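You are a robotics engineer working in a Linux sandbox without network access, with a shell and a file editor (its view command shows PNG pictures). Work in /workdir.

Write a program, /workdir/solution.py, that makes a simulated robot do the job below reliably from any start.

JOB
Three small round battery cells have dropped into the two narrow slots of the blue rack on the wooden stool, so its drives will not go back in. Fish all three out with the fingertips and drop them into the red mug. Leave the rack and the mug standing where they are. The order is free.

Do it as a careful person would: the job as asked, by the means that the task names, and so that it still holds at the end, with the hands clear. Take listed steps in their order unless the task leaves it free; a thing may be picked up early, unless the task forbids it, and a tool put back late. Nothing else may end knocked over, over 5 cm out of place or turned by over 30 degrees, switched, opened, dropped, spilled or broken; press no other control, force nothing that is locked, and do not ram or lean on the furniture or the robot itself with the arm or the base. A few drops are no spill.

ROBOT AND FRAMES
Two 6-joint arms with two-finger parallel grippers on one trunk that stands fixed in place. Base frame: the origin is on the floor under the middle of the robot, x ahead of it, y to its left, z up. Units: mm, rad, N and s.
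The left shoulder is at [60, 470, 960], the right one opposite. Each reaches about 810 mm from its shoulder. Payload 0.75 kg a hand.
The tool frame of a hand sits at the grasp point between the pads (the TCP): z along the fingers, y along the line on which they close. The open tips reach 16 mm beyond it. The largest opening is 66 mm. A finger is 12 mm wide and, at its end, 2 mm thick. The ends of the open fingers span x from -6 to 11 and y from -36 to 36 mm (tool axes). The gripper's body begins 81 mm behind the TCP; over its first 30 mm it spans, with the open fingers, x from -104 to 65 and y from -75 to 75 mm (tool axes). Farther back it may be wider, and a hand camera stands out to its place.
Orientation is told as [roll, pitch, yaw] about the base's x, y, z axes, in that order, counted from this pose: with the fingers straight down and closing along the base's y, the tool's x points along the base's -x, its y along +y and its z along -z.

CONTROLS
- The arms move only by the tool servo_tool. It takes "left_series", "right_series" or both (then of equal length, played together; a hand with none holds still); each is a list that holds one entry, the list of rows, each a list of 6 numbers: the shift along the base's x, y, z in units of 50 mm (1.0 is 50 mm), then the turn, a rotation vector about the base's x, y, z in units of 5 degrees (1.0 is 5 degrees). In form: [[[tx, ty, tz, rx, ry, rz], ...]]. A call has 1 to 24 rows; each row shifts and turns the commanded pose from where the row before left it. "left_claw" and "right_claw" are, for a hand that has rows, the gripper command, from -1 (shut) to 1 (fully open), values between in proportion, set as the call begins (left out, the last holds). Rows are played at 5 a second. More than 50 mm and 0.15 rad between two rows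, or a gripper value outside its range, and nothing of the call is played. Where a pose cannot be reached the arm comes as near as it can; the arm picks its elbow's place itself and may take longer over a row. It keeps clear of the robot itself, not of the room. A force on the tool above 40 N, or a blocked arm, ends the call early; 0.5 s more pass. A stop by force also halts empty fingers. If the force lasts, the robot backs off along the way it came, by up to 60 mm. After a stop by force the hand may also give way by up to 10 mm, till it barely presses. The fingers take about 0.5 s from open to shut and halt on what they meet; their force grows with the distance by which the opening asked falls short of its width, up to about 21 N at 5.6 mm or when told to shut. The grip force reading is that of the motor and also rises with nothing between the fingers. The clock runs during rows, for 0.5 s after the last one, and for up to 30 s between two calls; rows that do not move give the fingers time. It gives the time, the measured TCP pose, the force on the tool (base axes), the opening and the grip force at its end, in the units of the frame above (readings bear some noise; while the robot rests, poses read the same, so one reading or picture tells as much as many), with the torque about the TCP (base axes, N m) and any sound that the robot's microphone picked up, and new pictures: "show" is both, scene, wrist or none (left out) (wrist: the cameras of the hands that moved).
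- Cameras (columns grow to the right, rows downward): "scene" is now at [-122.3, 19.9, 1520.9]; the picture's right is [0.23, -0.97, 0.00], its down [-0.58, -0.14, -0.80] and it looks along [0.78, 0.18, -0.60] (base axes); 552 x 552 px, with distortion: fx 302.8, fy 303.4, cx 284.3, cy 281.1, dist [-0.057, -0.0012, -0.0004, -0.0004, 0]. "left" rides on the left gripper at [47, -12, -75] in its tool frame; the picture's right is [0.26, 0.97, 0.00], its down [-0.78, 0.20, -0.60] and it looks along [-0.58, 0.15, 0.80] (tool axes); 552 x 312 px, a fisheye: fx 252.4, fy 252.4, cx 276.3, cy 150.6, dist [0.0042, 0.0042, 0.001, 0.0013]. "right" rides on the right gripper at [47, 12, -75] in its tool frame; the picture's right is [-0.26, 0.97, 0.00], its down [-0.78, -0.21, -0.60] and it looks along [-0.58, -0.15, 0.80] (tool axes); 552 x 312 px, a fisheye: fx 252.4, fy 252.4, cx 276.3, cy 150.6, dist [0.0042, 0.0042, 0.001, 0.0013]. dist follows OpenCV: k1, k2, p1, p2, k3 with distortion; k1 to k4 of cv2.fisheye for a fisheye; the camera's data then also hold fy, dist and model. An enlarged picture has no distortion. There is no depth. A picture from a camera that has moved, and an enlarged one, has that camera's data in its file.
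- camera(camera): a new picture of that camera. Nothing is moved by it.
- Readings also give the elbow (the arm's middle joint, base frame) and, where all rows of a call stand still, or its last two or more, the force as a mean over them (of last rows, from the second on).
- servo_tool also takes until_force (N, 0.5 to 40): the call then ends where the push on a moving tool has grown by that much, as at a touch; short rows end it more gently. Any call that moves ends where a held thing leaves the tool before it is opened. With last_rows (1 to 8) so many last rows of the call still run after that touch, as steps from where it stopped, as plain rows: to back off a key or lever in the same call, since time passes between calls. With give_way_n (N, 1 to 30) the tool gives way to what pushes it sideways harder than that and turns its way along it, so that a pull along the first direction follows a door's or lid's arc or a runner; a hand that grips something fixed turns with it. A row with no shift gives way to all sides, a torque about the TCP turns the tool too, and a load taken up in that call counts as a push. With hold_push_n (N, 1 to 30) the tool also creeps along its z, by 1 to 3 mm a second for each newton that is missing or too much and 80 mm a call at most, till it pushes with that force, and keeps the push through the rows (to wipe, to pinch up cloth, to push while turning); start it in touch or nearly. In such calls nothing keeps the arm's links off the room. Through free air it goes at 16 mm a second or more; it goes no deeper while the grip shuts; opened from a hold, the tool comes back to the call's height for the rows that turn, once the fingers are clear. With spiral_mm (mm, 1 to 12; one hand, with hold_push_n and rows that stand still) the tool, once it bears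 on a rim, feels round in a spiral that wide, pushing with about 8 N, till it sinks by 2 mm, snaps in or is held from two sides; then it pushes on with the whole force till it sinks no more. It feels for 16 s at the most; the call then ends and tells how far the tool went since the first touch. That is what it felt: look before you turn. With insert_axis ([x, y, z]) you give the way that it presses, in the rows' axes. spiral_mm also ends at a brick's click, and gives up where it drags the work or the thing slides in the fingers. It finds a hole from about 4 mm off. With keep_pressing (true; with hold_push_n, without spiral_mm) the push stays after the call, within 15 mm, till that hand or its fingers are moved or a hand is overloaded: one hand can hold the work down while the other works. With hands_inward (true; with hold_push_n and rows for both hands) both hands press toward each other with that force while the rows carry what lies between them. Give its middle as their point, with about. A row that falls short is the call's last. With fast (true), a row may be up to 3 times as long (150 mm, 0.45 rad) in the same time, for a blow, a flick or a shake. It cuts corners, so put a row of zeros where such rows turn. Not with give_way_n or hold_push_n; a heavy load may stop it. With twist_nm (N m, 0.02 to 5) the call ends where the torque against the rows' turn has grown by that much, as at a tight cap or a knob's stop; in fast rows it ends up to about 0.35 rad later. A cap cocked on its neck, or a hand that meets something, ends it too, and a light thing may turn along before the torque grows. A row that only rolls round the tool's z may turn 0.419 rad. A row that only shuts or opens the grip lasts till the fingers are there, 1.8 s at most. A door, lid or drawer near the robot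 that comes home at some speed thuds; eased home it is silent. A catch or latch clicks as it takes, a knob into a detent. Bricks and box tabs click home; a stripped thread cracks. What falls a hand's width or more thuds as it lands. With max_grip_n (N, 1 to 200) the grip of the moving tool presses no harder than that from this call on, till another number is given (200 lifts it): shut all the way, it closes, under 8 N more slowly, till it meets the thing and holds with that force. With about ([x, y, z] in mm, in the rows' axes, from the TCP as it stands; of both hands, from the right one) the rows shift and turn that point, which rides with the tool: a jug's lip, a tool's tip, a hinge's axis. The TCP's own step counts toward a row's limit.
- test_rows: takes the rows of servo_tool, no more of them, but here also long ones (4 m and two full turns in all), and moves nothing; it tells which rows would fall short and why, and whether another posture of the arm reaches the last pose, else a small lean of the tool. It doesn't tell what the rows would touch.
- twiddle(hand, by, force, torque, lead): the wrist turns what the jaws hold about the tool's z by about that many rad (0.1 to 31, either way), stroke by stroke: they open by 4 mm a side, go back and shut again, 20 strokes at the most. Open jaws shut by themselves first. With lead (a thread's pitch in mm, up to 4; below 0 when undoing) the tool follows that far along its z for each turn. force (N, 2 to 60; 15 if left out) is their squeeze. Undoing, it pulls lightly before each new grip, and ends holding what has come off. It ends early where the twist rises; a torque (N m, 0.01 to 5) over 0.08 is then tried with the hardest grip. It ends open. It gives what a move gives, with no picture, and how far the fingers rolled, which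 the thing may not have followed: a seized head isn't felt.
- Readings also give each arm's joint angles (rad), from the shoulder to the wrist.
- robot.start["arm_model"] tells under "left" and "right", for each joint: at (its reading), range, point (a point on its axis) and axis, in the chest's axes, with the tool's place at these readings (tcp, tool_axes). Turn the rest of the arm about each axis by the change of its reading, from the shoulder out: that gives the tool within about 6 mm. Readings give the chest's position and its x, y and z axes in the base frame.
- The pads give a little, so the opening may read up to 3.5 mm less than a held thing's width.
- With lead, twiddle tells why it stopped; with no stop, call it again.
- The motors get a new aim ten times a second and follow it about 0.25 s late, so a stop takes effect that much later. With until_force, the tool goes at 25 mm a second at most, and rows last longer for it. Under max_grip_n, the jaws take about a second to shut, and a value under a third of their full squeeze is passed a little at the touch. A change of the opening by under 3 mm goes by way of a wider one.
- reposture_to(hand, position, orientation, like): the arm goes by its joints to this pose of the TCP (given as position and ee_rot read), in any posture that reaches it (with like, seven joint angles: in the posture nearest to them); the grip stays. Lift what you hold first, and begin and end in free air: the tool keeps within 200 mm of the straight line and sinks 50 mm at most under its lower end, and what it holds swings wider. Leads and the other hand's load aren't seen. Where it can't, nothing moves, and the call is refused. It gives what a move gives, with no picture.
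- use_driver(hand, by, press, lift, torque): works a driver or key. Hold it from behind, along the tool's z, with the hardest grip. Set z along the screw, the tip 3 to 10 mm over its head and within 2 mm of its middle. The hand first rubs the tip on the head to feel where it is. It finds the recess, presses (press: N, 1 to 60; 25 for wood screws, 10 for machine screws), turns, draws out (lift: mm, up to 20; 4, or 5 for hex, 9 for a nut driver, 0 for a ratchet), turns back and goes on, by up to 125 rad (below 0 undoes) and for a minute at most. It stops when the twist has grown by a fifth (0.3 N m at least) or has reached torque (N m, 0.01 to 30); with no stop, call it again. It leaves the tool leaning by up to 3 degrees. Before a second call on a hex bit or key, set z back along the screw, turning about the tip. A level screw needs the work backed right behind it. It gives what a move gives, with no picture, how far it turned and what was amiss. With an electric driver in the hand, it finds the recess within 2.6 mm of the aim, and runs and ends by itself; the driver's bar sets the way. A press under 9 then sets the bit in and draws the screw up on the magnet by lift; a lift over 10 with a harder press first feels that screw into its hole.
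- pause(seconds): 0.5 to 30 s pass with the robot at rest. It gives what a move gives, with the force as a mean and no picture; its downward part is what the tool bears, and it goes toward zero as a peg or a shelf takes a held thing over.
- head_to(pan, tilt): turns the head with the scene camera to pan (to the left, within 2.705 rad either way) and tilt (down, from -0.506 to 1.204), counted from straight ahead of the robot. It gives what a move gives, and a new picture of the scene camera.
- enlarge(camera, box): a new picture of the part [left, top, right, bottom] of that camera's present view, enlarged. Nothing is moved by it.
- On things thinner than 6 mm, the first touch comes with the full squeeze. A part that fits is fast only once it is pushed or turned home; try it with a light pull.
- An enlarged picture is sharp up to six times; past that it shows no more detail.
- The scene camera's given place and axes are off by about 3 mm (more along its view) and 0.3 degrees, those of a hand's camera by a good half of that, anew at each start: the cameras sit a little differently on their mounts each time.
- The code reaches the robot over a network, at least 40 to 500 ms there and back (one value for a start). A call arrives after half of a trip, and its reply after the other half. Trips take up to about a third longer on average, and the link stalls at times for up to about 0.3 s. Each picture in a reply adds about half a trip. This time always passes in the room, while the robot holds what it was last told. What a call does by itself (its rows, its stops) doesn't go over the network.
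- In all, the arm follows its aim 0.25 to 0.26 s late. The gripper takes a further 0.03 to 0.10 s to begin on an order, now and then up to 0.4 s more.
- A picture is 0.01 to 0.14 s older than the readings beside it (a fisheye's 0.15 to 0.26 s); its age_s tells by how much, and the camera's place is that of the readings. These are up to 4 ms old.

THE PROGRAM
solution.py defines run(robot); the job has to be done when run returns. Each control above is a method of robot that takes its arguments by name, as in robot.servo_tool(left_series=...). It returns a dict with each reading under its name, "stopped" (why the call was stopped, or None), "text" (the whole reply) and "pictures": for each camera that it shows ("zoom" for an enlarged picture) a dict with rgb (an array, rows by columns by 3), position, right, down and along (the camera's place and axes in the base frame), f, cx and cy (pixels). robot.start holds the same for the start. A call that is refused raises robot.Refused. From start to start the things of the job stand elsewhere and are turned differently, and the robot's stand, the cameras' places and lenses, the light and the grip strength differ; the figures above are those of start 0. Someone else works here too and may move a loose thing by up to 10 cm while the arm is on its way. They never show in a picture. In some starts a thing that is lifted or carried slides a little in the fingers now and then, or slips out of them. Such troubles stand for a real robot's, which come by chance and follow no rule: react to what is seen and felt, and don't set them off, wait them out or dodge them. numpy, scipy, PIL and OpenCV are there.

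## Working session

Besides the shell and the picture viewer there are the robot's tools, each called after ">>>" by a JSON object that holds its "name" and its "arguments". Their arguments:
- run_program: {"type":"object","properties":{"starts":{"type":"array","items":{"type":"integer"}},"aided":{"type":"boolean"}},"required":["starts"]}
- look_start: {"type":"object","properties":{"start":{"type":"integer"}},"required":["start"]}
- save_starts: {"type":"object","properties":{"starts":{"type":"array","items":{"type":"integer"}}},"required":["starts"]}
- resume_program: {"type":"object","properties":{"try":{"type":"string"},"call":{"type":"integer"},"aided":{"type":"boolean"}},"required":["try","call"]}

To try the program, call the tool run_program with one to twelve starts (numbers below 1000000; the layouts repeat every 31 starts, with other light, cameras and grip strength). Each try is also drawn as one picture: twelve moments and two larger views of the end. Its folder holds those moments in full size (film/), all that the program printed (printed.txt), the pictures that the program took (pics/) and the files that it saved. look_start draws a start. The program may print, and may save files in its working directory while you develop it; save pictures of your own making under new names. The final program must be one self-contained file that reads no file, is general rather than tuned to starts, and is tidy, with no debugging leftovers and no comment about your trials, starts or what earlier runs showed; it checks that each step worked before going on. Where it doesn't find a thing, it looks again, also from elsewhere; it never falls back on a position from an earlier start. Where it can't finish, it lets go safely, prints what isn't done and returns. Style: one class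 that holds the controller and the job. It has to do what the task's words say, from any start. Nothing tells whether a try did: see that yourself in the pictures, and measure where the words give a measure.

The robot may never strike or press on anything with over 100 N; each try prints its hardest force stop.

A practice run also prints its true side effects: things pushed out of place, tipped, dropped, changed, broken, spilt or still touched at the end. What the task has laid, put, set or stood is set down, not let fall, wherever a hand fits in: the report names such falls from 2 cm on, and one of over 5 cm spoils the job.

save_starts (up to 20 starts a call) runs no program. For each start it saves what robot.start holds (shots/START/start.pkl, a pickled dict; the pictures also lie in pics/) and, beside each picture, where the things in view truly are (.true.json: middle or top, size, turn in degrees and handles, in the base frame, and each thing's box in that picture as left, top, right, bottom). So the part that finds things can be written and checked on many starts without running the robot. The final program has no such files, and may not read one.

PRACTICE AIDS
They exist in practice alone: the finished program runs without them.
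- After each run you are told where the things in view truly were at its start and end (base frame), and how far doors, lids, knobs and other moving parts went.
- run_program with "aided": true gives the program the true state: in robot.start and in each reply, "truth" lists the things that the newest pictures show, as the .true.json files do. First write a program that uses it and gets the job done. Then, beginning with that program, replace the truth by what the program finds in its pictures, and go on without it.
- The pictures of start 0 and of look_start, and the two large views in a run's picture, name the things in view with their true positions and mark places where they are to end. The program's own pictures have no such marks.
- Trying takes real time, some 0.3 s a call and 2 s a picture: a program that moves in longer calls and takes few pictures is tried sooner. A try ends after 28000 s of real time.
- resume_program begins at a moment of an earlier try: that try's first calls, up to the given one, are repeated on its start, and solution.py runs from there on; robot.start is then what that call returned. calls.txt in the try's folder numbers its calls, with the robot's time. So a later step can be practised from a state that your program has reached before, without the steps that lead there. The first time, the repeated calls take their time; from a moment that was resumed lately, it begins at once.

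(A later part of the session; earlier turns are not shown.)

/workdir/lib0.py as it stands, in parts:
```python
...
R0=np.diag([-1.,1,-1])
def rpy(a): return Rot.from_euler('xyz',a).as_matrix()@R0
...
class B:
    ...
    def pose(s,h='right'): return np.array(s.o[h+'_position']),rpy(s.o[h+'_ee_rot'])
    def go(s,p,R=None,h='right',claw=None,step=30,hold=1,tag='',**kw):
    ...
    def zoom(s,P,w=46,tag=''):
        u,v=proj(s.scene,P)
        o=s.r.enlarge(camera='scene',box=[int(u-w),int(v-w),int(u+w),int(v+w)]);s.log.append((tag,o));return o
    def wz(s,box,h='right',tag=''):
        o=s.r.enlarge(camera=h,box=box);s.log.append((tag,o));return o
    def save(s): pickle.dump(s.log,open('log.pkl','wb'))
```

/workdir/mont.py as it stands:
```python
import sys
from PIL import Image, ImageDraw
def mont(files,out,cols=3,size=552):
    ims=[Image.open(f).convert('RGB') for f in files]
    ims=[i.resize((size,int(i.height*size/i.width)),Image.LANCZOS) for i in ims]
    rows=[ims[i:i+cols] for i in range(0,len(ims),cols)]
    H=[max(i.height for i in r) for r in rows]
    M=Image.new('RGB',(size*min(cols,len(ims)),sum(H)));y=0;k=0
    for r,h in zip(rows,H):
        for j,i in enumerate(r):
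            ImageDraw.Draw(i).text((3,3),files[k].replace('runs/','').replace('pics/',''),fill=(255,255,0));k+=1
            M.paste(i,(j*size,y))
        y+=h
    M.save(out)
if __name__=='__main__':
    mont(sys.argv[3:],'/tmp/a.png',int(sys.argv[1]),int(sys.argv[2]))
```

View /tmp/a.png

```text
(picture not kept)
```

```bash
cd /workdir; cat > kin.py <<'E'
import numpy as np
from scipy.spatial.transform import Rotation as Rot
J6=[0,1,3,4,5,6]
def rodr(a,t):
    K=np.array([[0,-a[2],a[1]],[a[2],0,-a[0]],[-a[1],a[0],0]])
    return np.eye(3)+np.sin(t)*K+(1-np.cos(t))*K@K
class Kin:
    def __init__(s,start,h):
        m=start['arm_model'][h]
        s.at=np.array(m['at'])[J6];s.pt=np.array(m['point'])[J6]+start['chest position']
        s.ax=np.array(m['axis'])[J6];s.ax/=np.linalg.norm(s.ax,axis=1)[:,None]
        s.tcp=np.array(m['tcp'])+start['chest position'];s.R=Rot.from_matrix(np.array(m['tool_axes']).T).as_matrix()
    def fk(s,q,jac=False):
        R=np.eye(3);t=np.zeros(3);A=[];P=[]
        for a,p,d in zip(s.ax,s.pt,q-s.at):
            A.append(R@a);P.append(R@p+t)
            Q=rodr(a,d);t=t+R@(p-Q@p);R=R@Q
        p=R@s.tcp+t;R=R@s.R
        if jac:
            A=np.array(A);return p,R,np.vstack([np.cross(A,p-np.array(P)).T,A.T])
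        return p,R
    def ik(s,p,R,q):
        q=np.array(q,float)
        for _ in range(50):
            p0,R0_,J=s.fk(q,True)
            e=np.r_[p-p0,Rot.from_matrix(R@R0_.T).as_rotvec()]
            d=np.linalg.solve(J,e);q+=d*min(1,0.3/max(abs(d).max(),1e-9))
            if abs(d).max()<1e-7:break
        return q
E
cat > an1.py <<'E'
import re,pickle,sys
from lib0 import *
from kin import *
np.set_printoptions(precision=1,suppress=True,linewidth=200)
L=pickle.load(open('runs/004_start0/log.pkl','rb'))
k=Kin(L[0][1],'right')
cm=[np.array(m.split(),float) for m in re.findall(r'cmd \[([^\]]*)\]',open('runs/004_start0/printed.txt').read())]
mv=[(t,o) for t,o in L[1:] if t]
R=rpy([0,-np.radians(28),np.radians(45)])
for (t,o),c in zip(mv,cm):
    q=np.array(o['right_joint angles'])[J6]
    qc=k.ik(c,R,q);qm=k.ik(np.array(o['right_position']),rpy(o['right_ee_rot']),q)
    print(t.ljust(6),qc*1000,'q-qc',(q-qc)*1000,'qpose-q',(qm-q)*1000,k.fk(q)[0]-o['right_position'])
E
python3 an1.py
```

```text
high   [ 835.7  553.4 1301.6  -32.9  799.4   66.5] q-qc [ -9.7 -14.4  28.4  30.9  -3.4 -29.5] qpose-q [-0.3  0.5  0.8  1.7 -1.2 -2.4] [ 0.  -0.   0.4]
low    [ 831.7  804.3 1123.5  -32.7  726.6   64.5] q-qc [ -5.7 -17.3  33.5  29.7  -0.6 -31.5] qpose-q [-0.4  1.1 -1.6 -0.9  1.6  1.7] [-0.3  0.2  0.3]
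zero   [ 831.7  804.3 1123.5  -32.7  726.6   64.5] q-qc [ -5.7 -17.3  31.5  30.7  -2.6 -31.5] qpose-q [-1.4  0.6  1.6  1.5 -1.1 -1.9] [-0.3  0.7  0.9]
zero   [ 831.7  804.3 1123.5  -32.7  726.6   64.5] q-qc [ -5.7 -15.3  31.5  30.7  -2.6 -31.5] qpose-q [-1.4 -0.7  0.7  1.6 -0.9 -1.9] [-0.5  0.4 -0.3]
zero   [ 831.7  804.3 1123.5  -32.7  726.6   64.5] q-qc [ -7.7 -15.3  30.5  30.7  -2.6 -31.5] qpose-q [ 0.4 -0.1  0.1  1.7  0.1 -2.1] [ 0.4 -0.3  0. ]
step1  [ 833.6  804.5 1123.2  -34.   726.8   67.1] q-qc [ -9.6 -15.5  30.8  32.   -2.8 -34.1] qpose-q [ 0.3  1.1 -1.1  1.8  0.1 -2.3] [ 0.2 -0.4  0.3]
step2  [ 835.5  804.7 1122.8  -35.3  727.    69.7] q-qc [-11.5 -13.7  31.2  33.3  -4.  -36.7] qpose-q [ 0.8 -1.3 -0.1 -0.1 -1.6  1.2] [ 0.1 -0.7 -0.9]
step3  [ 837.3  804.9 1122.4  -36.6  727.3   72.3] q-qc [-11.3 -12.9  27.6  34.6  -4.3 -35.3] qpose-q [-0.3  0.4  0.7 -2.1 -0.9  1.4] [-0.3  0.4  0.4]
step4  [ 839.2  805.1 1122.   -37.9  727.5   74.9] q-qc [-12.2 -13.1  28.   34.9  -4.5 -36.9] qpose-q [ 1.4  1.  -0.8 -2.9 -0.   4.1] [ 0.3 -0.4  0.3]
step6  [ 842.9  805.5 1121.2  -40.5  728.    80.1] q-qc [ -9.9 -13.5  26.8  33.5  -5.  -33.1] qpose-q [ 0.1  1.4  0.7 -2.3 -0.9  1.8] [-0.   0.3  1.1]
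step8  [ 846.6  806.  1120.3  -43.1  728.6   85.3] q-qc [-10.6 -12.   27.7  33.1  -5.6 -33.3] qpose-q [ 0.7 -0.7  0.5 -1.8 -0.6  1.8] [ 0.1 -0.2 -0.3]
step7  [ 844.7  805.7 1120.8  -41.8  728.3   82.7] q-qc [ -8.7 -11.7  26.2  31.8  -5.3 -30.7] qpose-q [ 0.5 -0.  -0.2 -0.2  0.3 -1.3] [ 0.2 -0.2 -0. ]
step6  [ 842.9  805.5 1121.2  -40.5  728.    80.1] q-qc [ -6.9 -11.5  25.8  30.5  -5.  -29.1] qpose-q [ 0.8  0.5 -1.2 -1.8  0.9  3. ] [ 0.1 -0.3 -0. ]
step5  [ 841.   805.3 1121.6  -39.2  727.8   77.5] q-qc [ -5.  -11.3  25.4  29.2  -4.8 -28.5] qpose-q [ 0.2  0.5  0.2 -1.8 -2.4  0.9] [-0.3 -0.2  0.2]
step4  [ 839.2  805.1 1122.   -37.9  727.5   74.9] q-qc [ -5.2 -11.1  25.   28.9  -6.5 -27.9] qpose-q [ 0.4  0.7 -0.6 -1.5  0.1  0.2] [-0.  -0.1  0.3]
step2  [ 835.5  804.7 1122.8  -35.3  727.    69.7] q-qc [ -6.5  -8.7  24.2  30.3  -6.  -29.7] qpose-q [ 1.  -1.3 -0.2 -2.5 -0.3  1.1] [ 0.  -0.4 -0.9]
step0  [ 831.7  804.3 1123.5  -32.7  726.6   64.5] q-qc [ -5.7  -8.3  23.5  29.7  -5.6 -31.5] qpose-q [-0.7 -0.8 -0.3  1.8 -0.7 -0.8] [-0.4 -0.1 -0.7]
step1  [ 831.7  808.2 1116.1  -32.6  730.1   64.2] q-qc [ -5.7 -12.2  28.9  30.6  -9.1 -31.2] qpose-q [-1.  -0.2  0.8  1.  -0.5 -1.2] [-0.3  0.4  0.1]
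step2  [ 831.6  812.  1108.7  -32.4  733.6   63.9] q-qc [ -5.6 -14.   36.3  30.4 -12.6 -30.9] qpose-q [-1.  -1.2  0.   1.  -0.7 -1.3] [-0.5  0.1 -0.8]
step3  [ 831.5  815.9 1101.3  -32.2  737.2   63.6] q-qc [ -7.5 -12.9  31.7  30.2 -11.2 -30.6] qpose-q [ 0.7  0.4 -2.1  1.2  1.8 -1.6] [ 0.3 -0.6 -0.4]
step4  [ 831.4  819.8 1093.7  -32.   740.8   63.4] q-qc [ -7.4 -11.8  32.3  30.  -10.8 -30.4] qpose-q [ 0.6 -0.8 -0.2 -0.1 -0.9  1. ] [ 0.1 -0.5 -0.7]
step6  [ 831.2  827.7 1078.6  -31.6  748.1   62.8] q-qc [ -7.2 -10.7  28.4  29.6 -11.1 -29.8] qpose-q [ 0.7  0.7 -1.  -0.1  1.5  1.1] [ 0.3 -0.2  0.2]
step8  [ 831.1  835.8 1063.   -31.3  755.5   62.2] q-qc [ -7.1 -11.8  28.   29.3 -10.5 -29.2] qpose-q [ 0.4 -0.1  2.  -0.  -1.7  0.7] [ 0.4 -0.   0.5]
step7  [ 831.1  831.8 1070.8  -31.4  751.8   62.5] q-qc [ -7.1  -5.8  20.2  29.4  -6.8 -29.5] qpose-q [ 0.1 -1.4  1.   1.6 -1.4 -2.5] [ 0.1 -0.3 -0.7]
step6  [ 831.2  827.7 1078.6  -31.6  748.1   62.8] q-qc [ -7.2  -1.7  12.4  29.6  -3.1 -29.8] qpose-q [ 0.1 -1.7  2.2  1.6 -2.4 -2.5] [ 0.2 -0.2 -0.5]
step5  [ 831.3  823.8 1086.1  -31.8  744.4   63.1] q-qc [ -7.3   2.2  11.9  29.8  -2.4 -30.1] qpose-q [ 0.1 -0.8 -0.8  0.3 -0.3 -1.5] [-0.2 -0.3 -0.8]
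step4  [ 831.4  819.8 1093.7  -32.   740.8   63.4] q-qc [ -7.4   6.2  11.3  30.   -0.8 -30.4] qpose-q [-0.2 -0.1 -1.   2.2 -0.7 -3.1] [-0.2 -0.4 -0.5]
step2  [ 831.6  812.  1108.7  -32.4  733.6   63.9] q-qc [ -7.6  14.   17.3  30.4  -2.6 -30.9] qpose-q [ 0.4 -0.4 -1.5 -0.7  0.  -0.2] [-0.2 -0.5 -0.8]
step0  [ 831.7  804.3 1123.5  -32.7  726.6   64.5] q-qc [ -7.7  21.7  14.5  30.7  -3.6 -33.5] qpose-q [ 0.4 -1.2  0.2 -0.4  0.2  1.7] [ 0.1 -0.2 -0.7]
step1  [ 831.7  802.9 1122.7  -32.7  728.8   64.4] q-qc [ -7.7  21.1  17.3  30.7  -5.8 -33.4] qpose-q [ 0.3  0.2 -0.2 -0.4 -0.8  1.6] [-0.  -0.2 -0. ]
step2  [ 831.7  801.5 1121.8  -32.6  731.1   64.3] q-qc [ -7.7  22.5  18.2  30.6  -8.1 -33.3] qpose-q [ 0.3 -0.4  0.8 -0.4 -1.3  1.6] [ 0.1 -0.1 -0. ]
step3  [ 831.7  800.1 1121.   -32.5  733.3   64.2] q-qc [ -7.7  23.9  19.   30.5 -10.3 -31.2] qpose-q [ 0.4 -0.9  1.2 -0.5 -1.1 -0.2] [ 0.2 -0.1 -0.2]
step4  [ 831.7  798.7 1120.1  -32.4  735.6   64.1] q-qc [ -7.7  25.3  19.9  30.4 -12.6 -31.1] qpose-q [ 0.4 -1.1  1.1 -0.5 -0.9 -0.2] [ 0.2 -0.1 -0.3]
step6  [ 831.7  795.9 1118.3  -32.3  740.2   63.9] q-qc [ -7.7  26.1  21.7  30.3 -10.2 -30.9] qpose-q [ 0.2  1.2  0.2  0.1 -0.2 -0.8] [0.2 0.  0.8]
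step8  [ 831.7  793.1 1116.5  -32.1  744.8   63.6] q-qc [ -7.7  28.9  23.5  30.1  -9.8 -30.6] qpose-q [ 0.   1.2 -1.8  0.4  0.7 -1.1] [-0.1 -0.2  0.2]
step7  [ 831.7  794.5 1117.4  -32.2  742.5   63.8] q-qc [ -7.7  27.5  22.6  30.2  -7.5 -30.8] qpose-q [-0.5  0.3 -1.3  0.6 -0.9 -1.7] [-0.5 -0.2 -0.3]
step6  [ 831.7  795.9 1118.3  -32.3  740.2   63.9] q-qc [ -7.7  26.1  21.7  30.3  -5.2 -30.9] qpose-q [-0.5 -0.1 -1.5  0.6 -0.2 -1.7] [-0.5 -0.2 -0.6]
step5  [ 831.7  797.3 1119.2  -32.3  737.9   64. ] q-qc [ -7.7  22.7  20.8  30.3  -2.9 -31. ] qpose-q [-0.5  1.4 -1.7  0.6  0.4 -1.7] [-0.3 -0.   0.3]
step4  [ 831.7  798.7 1120.1  -32.4  735.6   64.1] q-qc [ -7.7  21.3  19.9  30.4  -0.6 -33.1] qpose-q [-0.5  0.3 -0.3  0.5 -1.8  0.3] [-0.4 -0.1 -0.1]
step2  [ 831.7  801.5 1121.8  -32.6  731.1   64.3] q-qc [ -7.7  18.5  18.2  30.6  -5.1 -33.3] qpose-q [-0.1  0.6 -0.9 -0.1  0.5  1. ] [-0.1 -0.   0.1]
step0  [ 831.7  804.3 1123.5  -32.7  726.6   64.5] q-qc [ -7.7  15.7  16.5  30.7  -0.6 -33.5] qpose-q [ 0.2  0.5 -1.  -1.6  0.7  4.3] [-0.1 -0.  -0. ]
shut   [ 831.7  743.2 1064.   -29.   847.1   59.3] q-qc [ -7.7  34.8  30.   31.  -13.1 -29.3] qpose-q [-0.8  0.2 -0.1  0.1  0.  -1.3] [-0.4  0.3  0.1]
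```

```bash
cd /workdir; cat lib0.py > solution.py; cat >> solution.py <<'E'
def run(robot):
    b=B(robot)
    b.go(b.cp['left']+[-60,150,0],h='left')
    cam=b.scene['position']
    P=np.array([300,-20,1120.])
    v=P-cam;v/=np.linalg.norm(v)
    z=np.cross([0,0,1],v);z/=np.linalg.norm(z)
    x=v;y=np.cross(z,x)
    R=np.c_[x,y,z]
    b.go(P,R,claw=-0.1,tag='a',hold=3)
    q,Q=b.pose();b.zoom(q-Q[:,2]*45,46,'za')
    y=v;x=np.cross(y,z)
    R=np.c_[x,y,z]
    b.go(P,R,tag='b',hold=3)
    q,Q=b.pose();b.zoom(q-Q[:,2]*45,46,'zb')
    b.zoom(q-Q[:,2]*100,90,'zc')
    b.save()
E
```

```text
(no output)
```

>>> {"name": "run_program", "arguments": {"starts": [0], "aided": true}}

```text
start 0: the program ran to its end; ended at 8 s after 7 calls; force stops 0; side effects: none; picture: runs/005_start0/film.png
truly, at the start (base frame, mm): rechargeable cell middle [530.0, -7.0, 769.0], turned -45.0 degrees; mug middle [606.0, 80.0, 786.0], turned 115.0 degrees; rechargeable cell middle [488.0, 35.0, 769.0], turned -45.0 degrees; rechargeable cell middle [509.0, 14.0, 791.0], turned -45.0 degrees; disk rack middle [488.0, -7.0, 761.0], turned -45.0 degrees
truly, at the end (base frame, mm): rechargeable cell middle [530.0, -7.0, 769.0], turned -45.0 degrees; mug middle [606.0, 80.0, 786.0], turned 115.0 degrees; rechargeable cell middle [488.0, 35.0, 769.0], turned -45.0 degrees; rechargeable cell middle [509.0, 14.0, 791.0], turned -45.0 degrees; disk rack middle [488.0, -7.0, 761.0], turned -45.0 degrees
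 t 2.0 cmd [ 247.9  325.1 1109.5] err [ 2.5 -0.9  2. ] [-0.11  0.06  0.  ] F [7.6, -6.9, 5.8] gap 66.1 0.1 [0.653, -0.375, 0.0, 1.778, 0.0, 1.747, 0.653] None
a t 7.4 cmd [ 300.  -20. 1120.] err [-11.  -27.9  -9.4] [-10.72  28.3  -26.77] F [2.4, 10.0, 5.5] gap 29.9 0.1 [1.077, -0.18, 0.0, 2.059, -0.403, 0.019, 0.009] None
b t 8.2 cmd [ 300.  -20. 1120.] err [-11.  -27.9  -9.4] [ 21.59 112.44 -33.48] F [1.0, 8.5, 4.1] gap 29.9 0.0 [1.077, -0.18, 0.0, 2.059, -0.407, 0.017, -0.003] None
```

```bash
cd /workdir; d=$(ls -d runs/* | tail -1); python3 mont.py 2 800 $d/pics/*zoom.png
```

```text
(no output)
```

View /tmp/a.png

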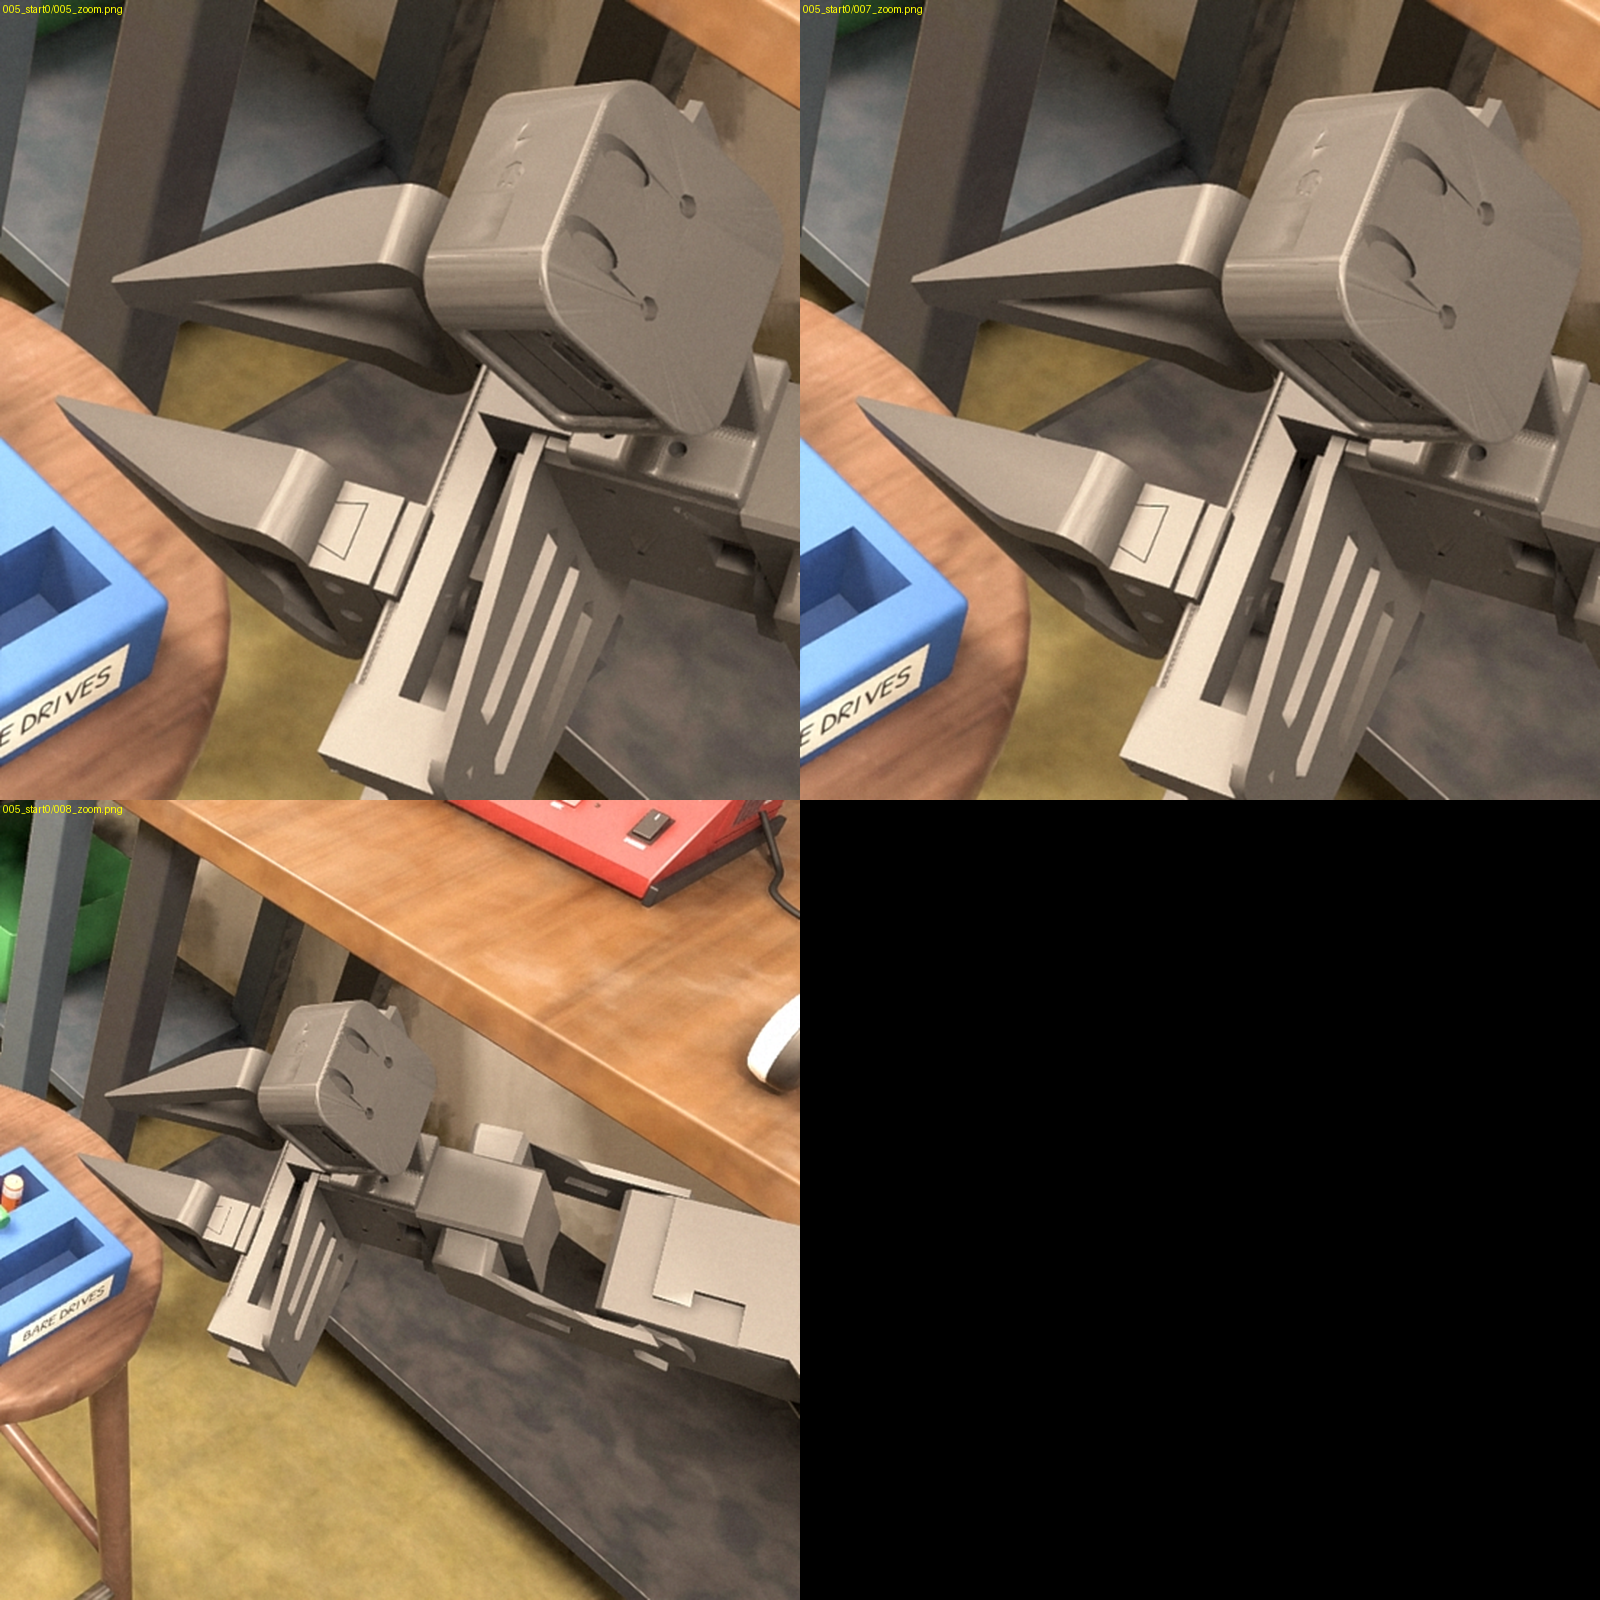

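```bash
cd /workdir; python3 -c "
import pickle
L=pickle.load(open('runs/005_start0/log.pkl','rb'))
for t,o in L:
    if t=='a': print(o['text']); print([k for k in o])
"
cat lib0.py > solution.py; cat >> solution.py <<'E'
def run(robot):
    b=B(robot)
    b.go(b.cp['left']+[-60,150,0],h='left')
    cam=b.scene['position']
    P=np.array([300,-20,1120.])
    v=P-cam;v/=np.linalg.norm(v)
    z=np.cross([0,0,1],v);z/=np.linalg.norm(z)
    b.go(b.cp['right'],claw=-0.1,hold=3)
    for a in (0,90,180):
        x=v;y=np.cross(z,x)
        R=np.c_[x,y,z]@Rot.from_euler('z',a,degrees=True).as_matrix()
        try:
            b.o=robot.reposture_to(hand='right',position=list(map(float,P+z*30)),orientation=list(map(float,Rot.from_matrix(R@R0).as_euler('xyz'))))
        except robot.Refused as e:
            print(e);continue
        print(b.o['text']);b.log.append(('re',b.o))
        q,Q=b.pose();b.zoom(q-Q[:,2]*45,46,'za')
    b.save()
E
```

```text
time: 7.4
left_position: [249.8, 324.9, 1110.8]
left_ee_rot: [0.007, 0.007, 0.0]
left_force: [6.2, -5.7, 3.4]
left_wrist_torque: [-0.11, -0.2, 0.05]
left_finger_gap: 66.1
left_grasp_force: 0.0
left_joint angles: [0.653, -0.377, 0.0, 1.78, 0.0, 1.747, 0.653]
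left_elbow: [16.0, 503.3, 1261.0]
right_position: [289.0, -47.9, 1110.6]
right_ee_rot: [-0.852, -1.063, 1.986]
right_force: [2.4, 10.0, 5.5]
right_wrist_torque: [-0.44, 0.12, -0.18]
right_finger_gap: 29.9
right_grasp_force: 0.1
right_joint angles: [1.077, -0.18, 0.0, 2.059, -0.403, 0.019, 0.009]
right_elbow: [61.9, -465.9, 1265.9]
right hand out of reach, approached as far as the arm can: row 1 (row 1: the arm can't take that pose from this posture; short by 4.0 mm and 0.087 rad)
right joints allow a turn about the tool's z of: [4.887, -4.014]
chest position: [0.1, -0.2, 960.0]
chest axes: [[1.0, 0.0, 0.0], [0.0, 1.0, 0.0], [0.0, 0.0, 1.0]]
head pan, tilt: [0.23, 0.644]
['stopped', 'text', 'time', 'left_position', 'left_ee_rot', 'left_force', 'left_wrist_torque', 'left_finger_gap', 'left_grasp_force', 'left_joint angles', 'left_elbow', 'right_position', 'right_ee_rot', 'right_force', 'right_wrist_torque', 'right_finger_gap', 'right_grasp_force', 'right_joint angles', 'right_elbow', 'right hand out of reach, approached as far as the arm can', "right joints allow a turn about the tool's z of", 'chest position', 'chest axes', 'head pan, tilt', 'truth', 'pictures']
```

>>> {"name": "run_program", "arguments": {"starts": [0], "aided": true}}

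```text
start 0: the program ran to its end; ended at 13 s after 8 calls; force stops 0; side effects: none; picture: runs/006_start0/film.png
truly, at the start (base frame, mm): rechargeable cell middle [530.0, -7.0, 769.0], turned -45.0 degrees; mug middle [606.0, 80.0, 786.0], turned 115.0 degrees; rechargeable cell middle [488.0, 35.0, 769.0], turned -45.0 degrees; rechargeable cell middle [509.0, 14.0, 791.0], turned -45.0 degrees; disk rack middle [488.0, -7.0, 761.0], turned -45.0 degrees
truly, at the end (base frame, mm): rechargeable cell middle [530.0, -7.0, 769.0], turned -45.0 degrees; mug middle [606.0, 80.0, 786.0], turned 115.0 degrees; rechargeable cell middle [488.0, 35.0, 769.0], turned -45.0 degrees; rechargeable cell middle [509.0, 14.0, 791.0], turned -45.0 degrees; disk rack middle [488.0, -7.0, 761.0], turned -45.0 degrees
 t 2.0 cmd [ 247.9  325.1 1109.5] err [ 2.5 -0.9  2. ] [-0.11  0.06  0.  ] F [7.6, -6.9, 5.8] gap 66.1 0.1 [0.653, -0.375, 0.0, 1.778, 0.0, 1.747, 0.653] None
 t 3.5 cmd [ 260.7 -126.8 1092. ] err [-0.1 -0.2 -0.9] [-0.11 -0.    0.  ] F [1.4, 2.5, 3.0] gap 29.9 0.2 [1.042, 0.147, 0.0, 1.283, 0.0, 1.726, 1.038] None
time: 7.0
left_position: [249.8, 324.8, 1110.9]
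left_ee_rot: [0.007, 0.007, 0.0]
left_force: [6.4, -6.7, 4.0]
left_wrist_torque: [-0.07, -0.25, 0.04]
left_finger_gap: 66.1
left_grasp_force: 0.1
left_joint angles: [0.653, -0.377, 0.0, 1.78, 0.0, 1.747, 0.653]
left_elbow: [16.2, 503.0, 1261.1]
right_position: [306.4, 15.1, 1098.3]
right_ee_rot: [-1.517, -0.775, 3.004]
right_force: [8.7, 15.0, -2.0]
right_wrist_torque: [-0.25, 0.1, -0.42]
right_finger_gap: 29.9
right_grasp_force: 0.1
right_joint angles: [0.902, 0.141, 0.0, 1.925, -0.972, -0.707, 0.017]
right_elbow: [123.2, -390.9, 1249.1]
chest position: [0.1, -0.2, 960.0]
chest axes: [[1.0, 0.0, 0.0], [0.0, 1.0, 0.0], [0.0, 0.0, 1.0]]
head pan, tilt: [0.23, 0.644]
time: 9.0
left_position: [249.6, 325.0, 1110.8]
left_ee_rot: [0.007, 0.009, 0.0]
left_force: [5.8, -5.0, 2.6]
left_wrist_torque: [-0.07, -0.23, 0.03]
left_finger_gap: 66.1
left_grasp_force: 0.0
left_joint angles: [0.653, -0.377, 0.0, 1.782, 0.0, 1.747, 0.653]
left_elbow: [16.2, 503.0, 1261.1]
right_position: [305.5, 14.2, 1098.8]
right_ee_rot: [1.518, -0.799, -0.058]
right_force: [6.8, 11.6, -3.7]
right_wrist_torque: [-0.14, 0.05, -0.26]
right_finger_gap: 29.9
right_grasp_force: 0.1
right_joint angles: [0.899, 0.14, 0.0, 1.927, -0.979, -0.717, 1.59]
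right_elbow: [123.2, -390.9, 1249.1]
chest position: [0.1, -0.2, 960.0]
chest axes: [[1.0, 0.0, 0.0], [0.0, 1.0, 0.0], [0.0, 0.0, 1.0]]
head pan, tilt: [0.23, 0.644]
time: 13.4
left_position: [249.3, 325.3, 1110.8]
left_ee_rot: [0.007, 0.009, 0.002]
left_force: [4.9, -4.6, 1.4]
left_wrist_torque: [-0.05, -0.16, 0.01]
left_finger_gap: 66.1
left_grasp_force: 0.1
left_joint angles: [0.653, -0.379, 0.0, 1.782, 0.0, 1.749, 0.653]
left_elbow: [16.0, 503.9, 1261.1]
right_position: [302.3, 9.8, 1115.0]
right_ee_rot: [1.55, 0.759, -0.105]
right_force: [-4.4, -2.5, 3.9]
right_wrist_torque: [-0.38, -0.06, -0.29]
right_finger_gap: 29.9
right_grasp_force: 0.1
right_joint angles: [0.897, 0.106, 0.0, 1.927, 2.149, 0.719, 0.037]
right_elbow: [117.2, -399.1, 1252.1]
chest position: [0.1, -0.2, 960.0]
chest axes: [[1.0, 0.0, 0.0], [0.0, 1.0, 0.0], [0.0, 0.0, 1.0]]
head pan, tilt: [0.23, 0.644]
```

```bash
cd /workdir; d=$(ls -d runs/* | tail -1); cat > an2.py <<E
from lib0 import *
L=pickle.load(open('$d/log.pkl','rb'))
out=[]
for i,(t,o) in enumerate(L):
    if t!='re': continue
    p=np.array(o['right_position']);R=rpy(o['right_ee_rot']);c=L[i+1][1]['pictures']['zoom']
    v=p-c['position'];k=1 if abs(v@R[:,0])>abs(v@R[:,1]) else 0
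    zz,uu=np.meshgrid(np.arange(30,-110,-.2),np.arange(-70,70,.2))
    X=p+zz[...,None]*R[:,2]+uu[...,None]*R[:,k]-c['position']
    im=cv2.remap(c['rgb'],(c['cx']+c['f']*(X@c['right'])/(X@c['along'])).astype('f4'),(c['cy']+c['f']*(X@c['down'])/(X@c['along'])).astype('f4'),cv2.INTER_CUBIC)
    for a in range(0,700,50):
        im[a,::3]=(0,255,0);im[::3,a]=(0,255,0)
        cv2.putText(im,str(30-a//5),(a,12),0,.4,(255,255,0));cv2.putText(im,'xy'[k]+str(a//5-70),(0,a),0,.4,(255,255,0))
    out.append(im)
cv2.imwrite('/tmp/a.png',np.hstack(out)[...,::-1])
E
python3 an2.py
```

```text
(no output)
```

View /tmp/a.png

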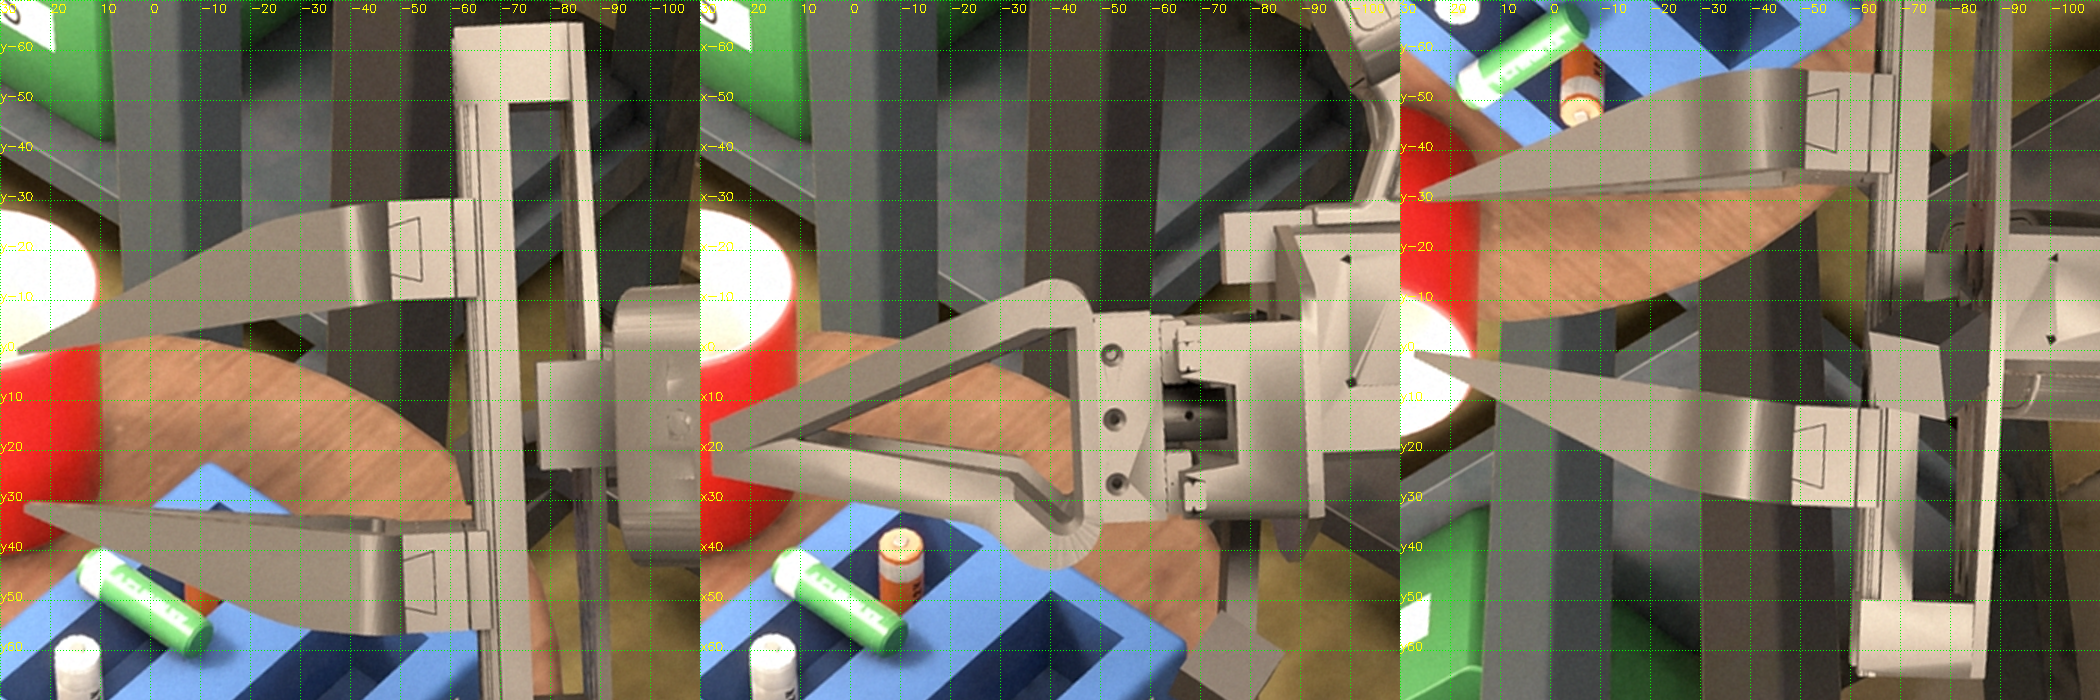

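```bash
cd /workdir; cat > an3.py <<'E'
from lib0 import *
for s in range(0,31,3):
    d=pickle.load(open(f'shots/{s}/start.pkl','rb'))
    c=d['pictures']['right'];R=rpy(d['right_ee_rot']);p=np.array(d['right_position'])
    print(s,R.T@(c['position']-p),R.T@c['along'],R.T@c['right'],c['f'],c['cx'],c['cy'],c['rgb'].shape,c.get('model'),d['pictures']['scene']['f'],p,d['right_ee_rot'],d['left_position'],d['chest position'])
E
python3 an3.py
cat lib0.py > solution.py; cat >> solution.py <<'E'
def run(robot):
    b=B(robot)
    b.cR={h:R0 for h in b.cR}
    t=robot.start['truth']
    r=np.array([x for x in t if x['name']=='disk rack'][0]['centre'])
    m=np.array([x for x in t if x['name']=='mug'][0]['centre'])
    cm=[]
    def go(p,R=None,**k):
        b.go(p,R,**k);cm.append((b.cp['right'],b.cR['right'],b.o))
    b.go([230,260,1120],h='left')
    go([230,-260,1120])
    b.zoom(r+[35,35,0],65,'stool')
    b.zoom(r+[0,0,10],40,'rack')
    c=r+[21,21,30]
    R=rpy([0,-np.radians(26),np.radians(45)])
    Rv=rpy([0,-np.radians(12),np.radians(45)])
    go(c+[-60,-60,130],Rv,claw=1,show='wrist',tag='view',hold=2)
    b.wz([120,0,432,312],tag='w')
    go(c-R[:,2]*70,R,claw=-0.1,show='wrist',tag='high',hold=2)
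    b.wz([150,0,400,250],tag='w')
    go(c-R[:,2]*45,R,tag='low',hold=2)
    b.wz([150,0,400,250],tag='w')
    go(c-R[:,2]*45+[0,0,130],R,tag='up',hold=2)
    b.wz([120,0,432,312],tag='w')
    az=np.arctan2(m[1]+470,m[0]-60);d=np.hypot(m[1]+470,m[0]-60)
    u=np.array([np.cos(az),np.sin(az),0])
    for back,h in((50,930),(20,900)):
        for tl in range(20,90):
            a=np.radians(tl)
            if np.hypot(d-back-200*np.sin(a),h+200*np.cos(a)-960)<=590: break
        Rm=rpy([0,-a,az]);P=m-u*back;P[2]=h
        go(P,Rm,show='wrist',tag=f'mug{tl}',hold=2)
        b.wz([120,0,432,312],tag='w')
        b.zoom(m+[0,0,40],46,'mug')
    b.save()
    pickle.dump([(p,R,{k:v for k,v in o.items() if k!='pictures'}) for p,R,o in cm],open('cm.pkl','wb'))
E
```

```text
0 [ 47.36  12.11 -76.58] [-0.58 -0.15  0.8 ] [-0.26  0.97 -0.  ] 252.4 276.3 150.6 (312, 552, 3) fisheye 302.8 [ 260.7 -126.8 1092. ] [-0.009, 0.005, 0.002] [307.9, 175.1, 1109.5] [0.1, -0.2, 960.0]
3 [ 47.11  13.06 -76.67] [-0.58 -0.15  0.8 ] [-0.26  0.97 -0.  ] 252.4 276.3 150.6 (312, 552, 3) fisheye 323.9 [ 338.2 -246.5 1091.1] [-0.007, 0.007, 0.002] [286.5, 50.1, 1070.8] [0.0, 0.0, 959.9]
6 [ 47.09  12.85 -77.11] [-0.58 -0.15  0.8 ] [-0.26  0.97 -0.  ] 252.4 276.3 150.6 (312, 552, 3) fisheye 297.6 [ 275.7  -91.4 1088.7] [-0.011, 0.005, 0.0] [275.1, 91.8, 1066.8] [-0.0, 0.1, 960.0]
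9 [ 47.31  11.9  -77.07] [-0.58 -0.15  0.8 ] [-0.26  0.97 -0.  ] 252.4 276.3 150.6 (312, 552, 3) fisheye 271.8 [ 357.2 -217.5 1062.2] [-0.007, 0.011, 0.003] [341.4, 94.2, 1018.6] [-0.1, -0.1, 960.0]
12 [ 47.38  11.95 -76.9 ] [-0.58 -0.15  0.8 ] [-0.26  0.97 -0.  ] 252.4 276.3 150.6 (312, 552, 3) fisheye 273.7 [ 303.  -184.3 1111.3] [-0.011, 0.005, 0.0] [335.6, 114.1, 1019.4] [0.0, -0.0, 959.9]
15 [ 47.04  12.11 -76.88] [-0.58 -0.15  0.8 ] [-0.25  0.97 -0.  ] 252.4 276.3 150.6 (312, 552, 3) fisheye 280.0 [ 312.  -168.1 1053.6] [-0.009, 0.007, 0.0] [346.1, 75.4, 1019.0] [-0.2, 0.0, 960.0]
18 [ 46.91  12.08 -77.26] [-0.58 -0.15  0.8 ] [-0.25  0.97  0.  ] 252.4 276.3 150.6 (312, 552, 3) fisheye 317.3 [ 291.1 -202.6 1106.9] [-0.008, 0.003, 0.002] [329.3, 131.1, 1053.9] [0.2, 0.1, 960.0]
21 [ 47.41  12.51 -76.59] [-0.58 -0.15  0.8 ] [-0.26  0.97  0.  ] 252.4 276.3 150.6 (312, 552, 3) fisheye 330.6 [ 324.8 -141.  1020.2] [-0.009, 0.007, 0.002] [338.1, 107.1, 1042.2] [-0.1, 0.2, 960.0]
24 [ 47.22  12.78 -76.99] [-0.58 -0.15  0.8 ] [-0.26  0.97 -0.  ] 252.4 276.3 150.6 (312, 552, 3) fisheye 308.7 [ 275.5  -89.9 1093. ] [-0.01, 0.003, 0.001] [260.8, 127.5, 1103.2] [-0.0, -0.2, 959.9]
27 [ 47.61  12.53 -76.5 ] [-0.58 -0.15  0.8 ] [-0.26  0.97  0.  ] 252.4 276.3 150.6 (312, 552, 3) fisheye 323.7 [ 319.6 -152.2 1019.9] [-0.01, 0.007, 0.002] [341.6, 95.2, 1019.7] [0.0, 0.0, 959.9]
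30 [ 46.7   12.6  -76.98] [-0.58 -0.15  0.8 ] [-0.26  0.97  0.  ] 252.4 276.3 150.6 (312, 552, 3) fisheye 330.5 [ 262.  -124.4 1089.3] [-0.009, 0.003, 0.002] [262.9, 123.7, 1089.9] [0.0, -0.0, 960.1]
```

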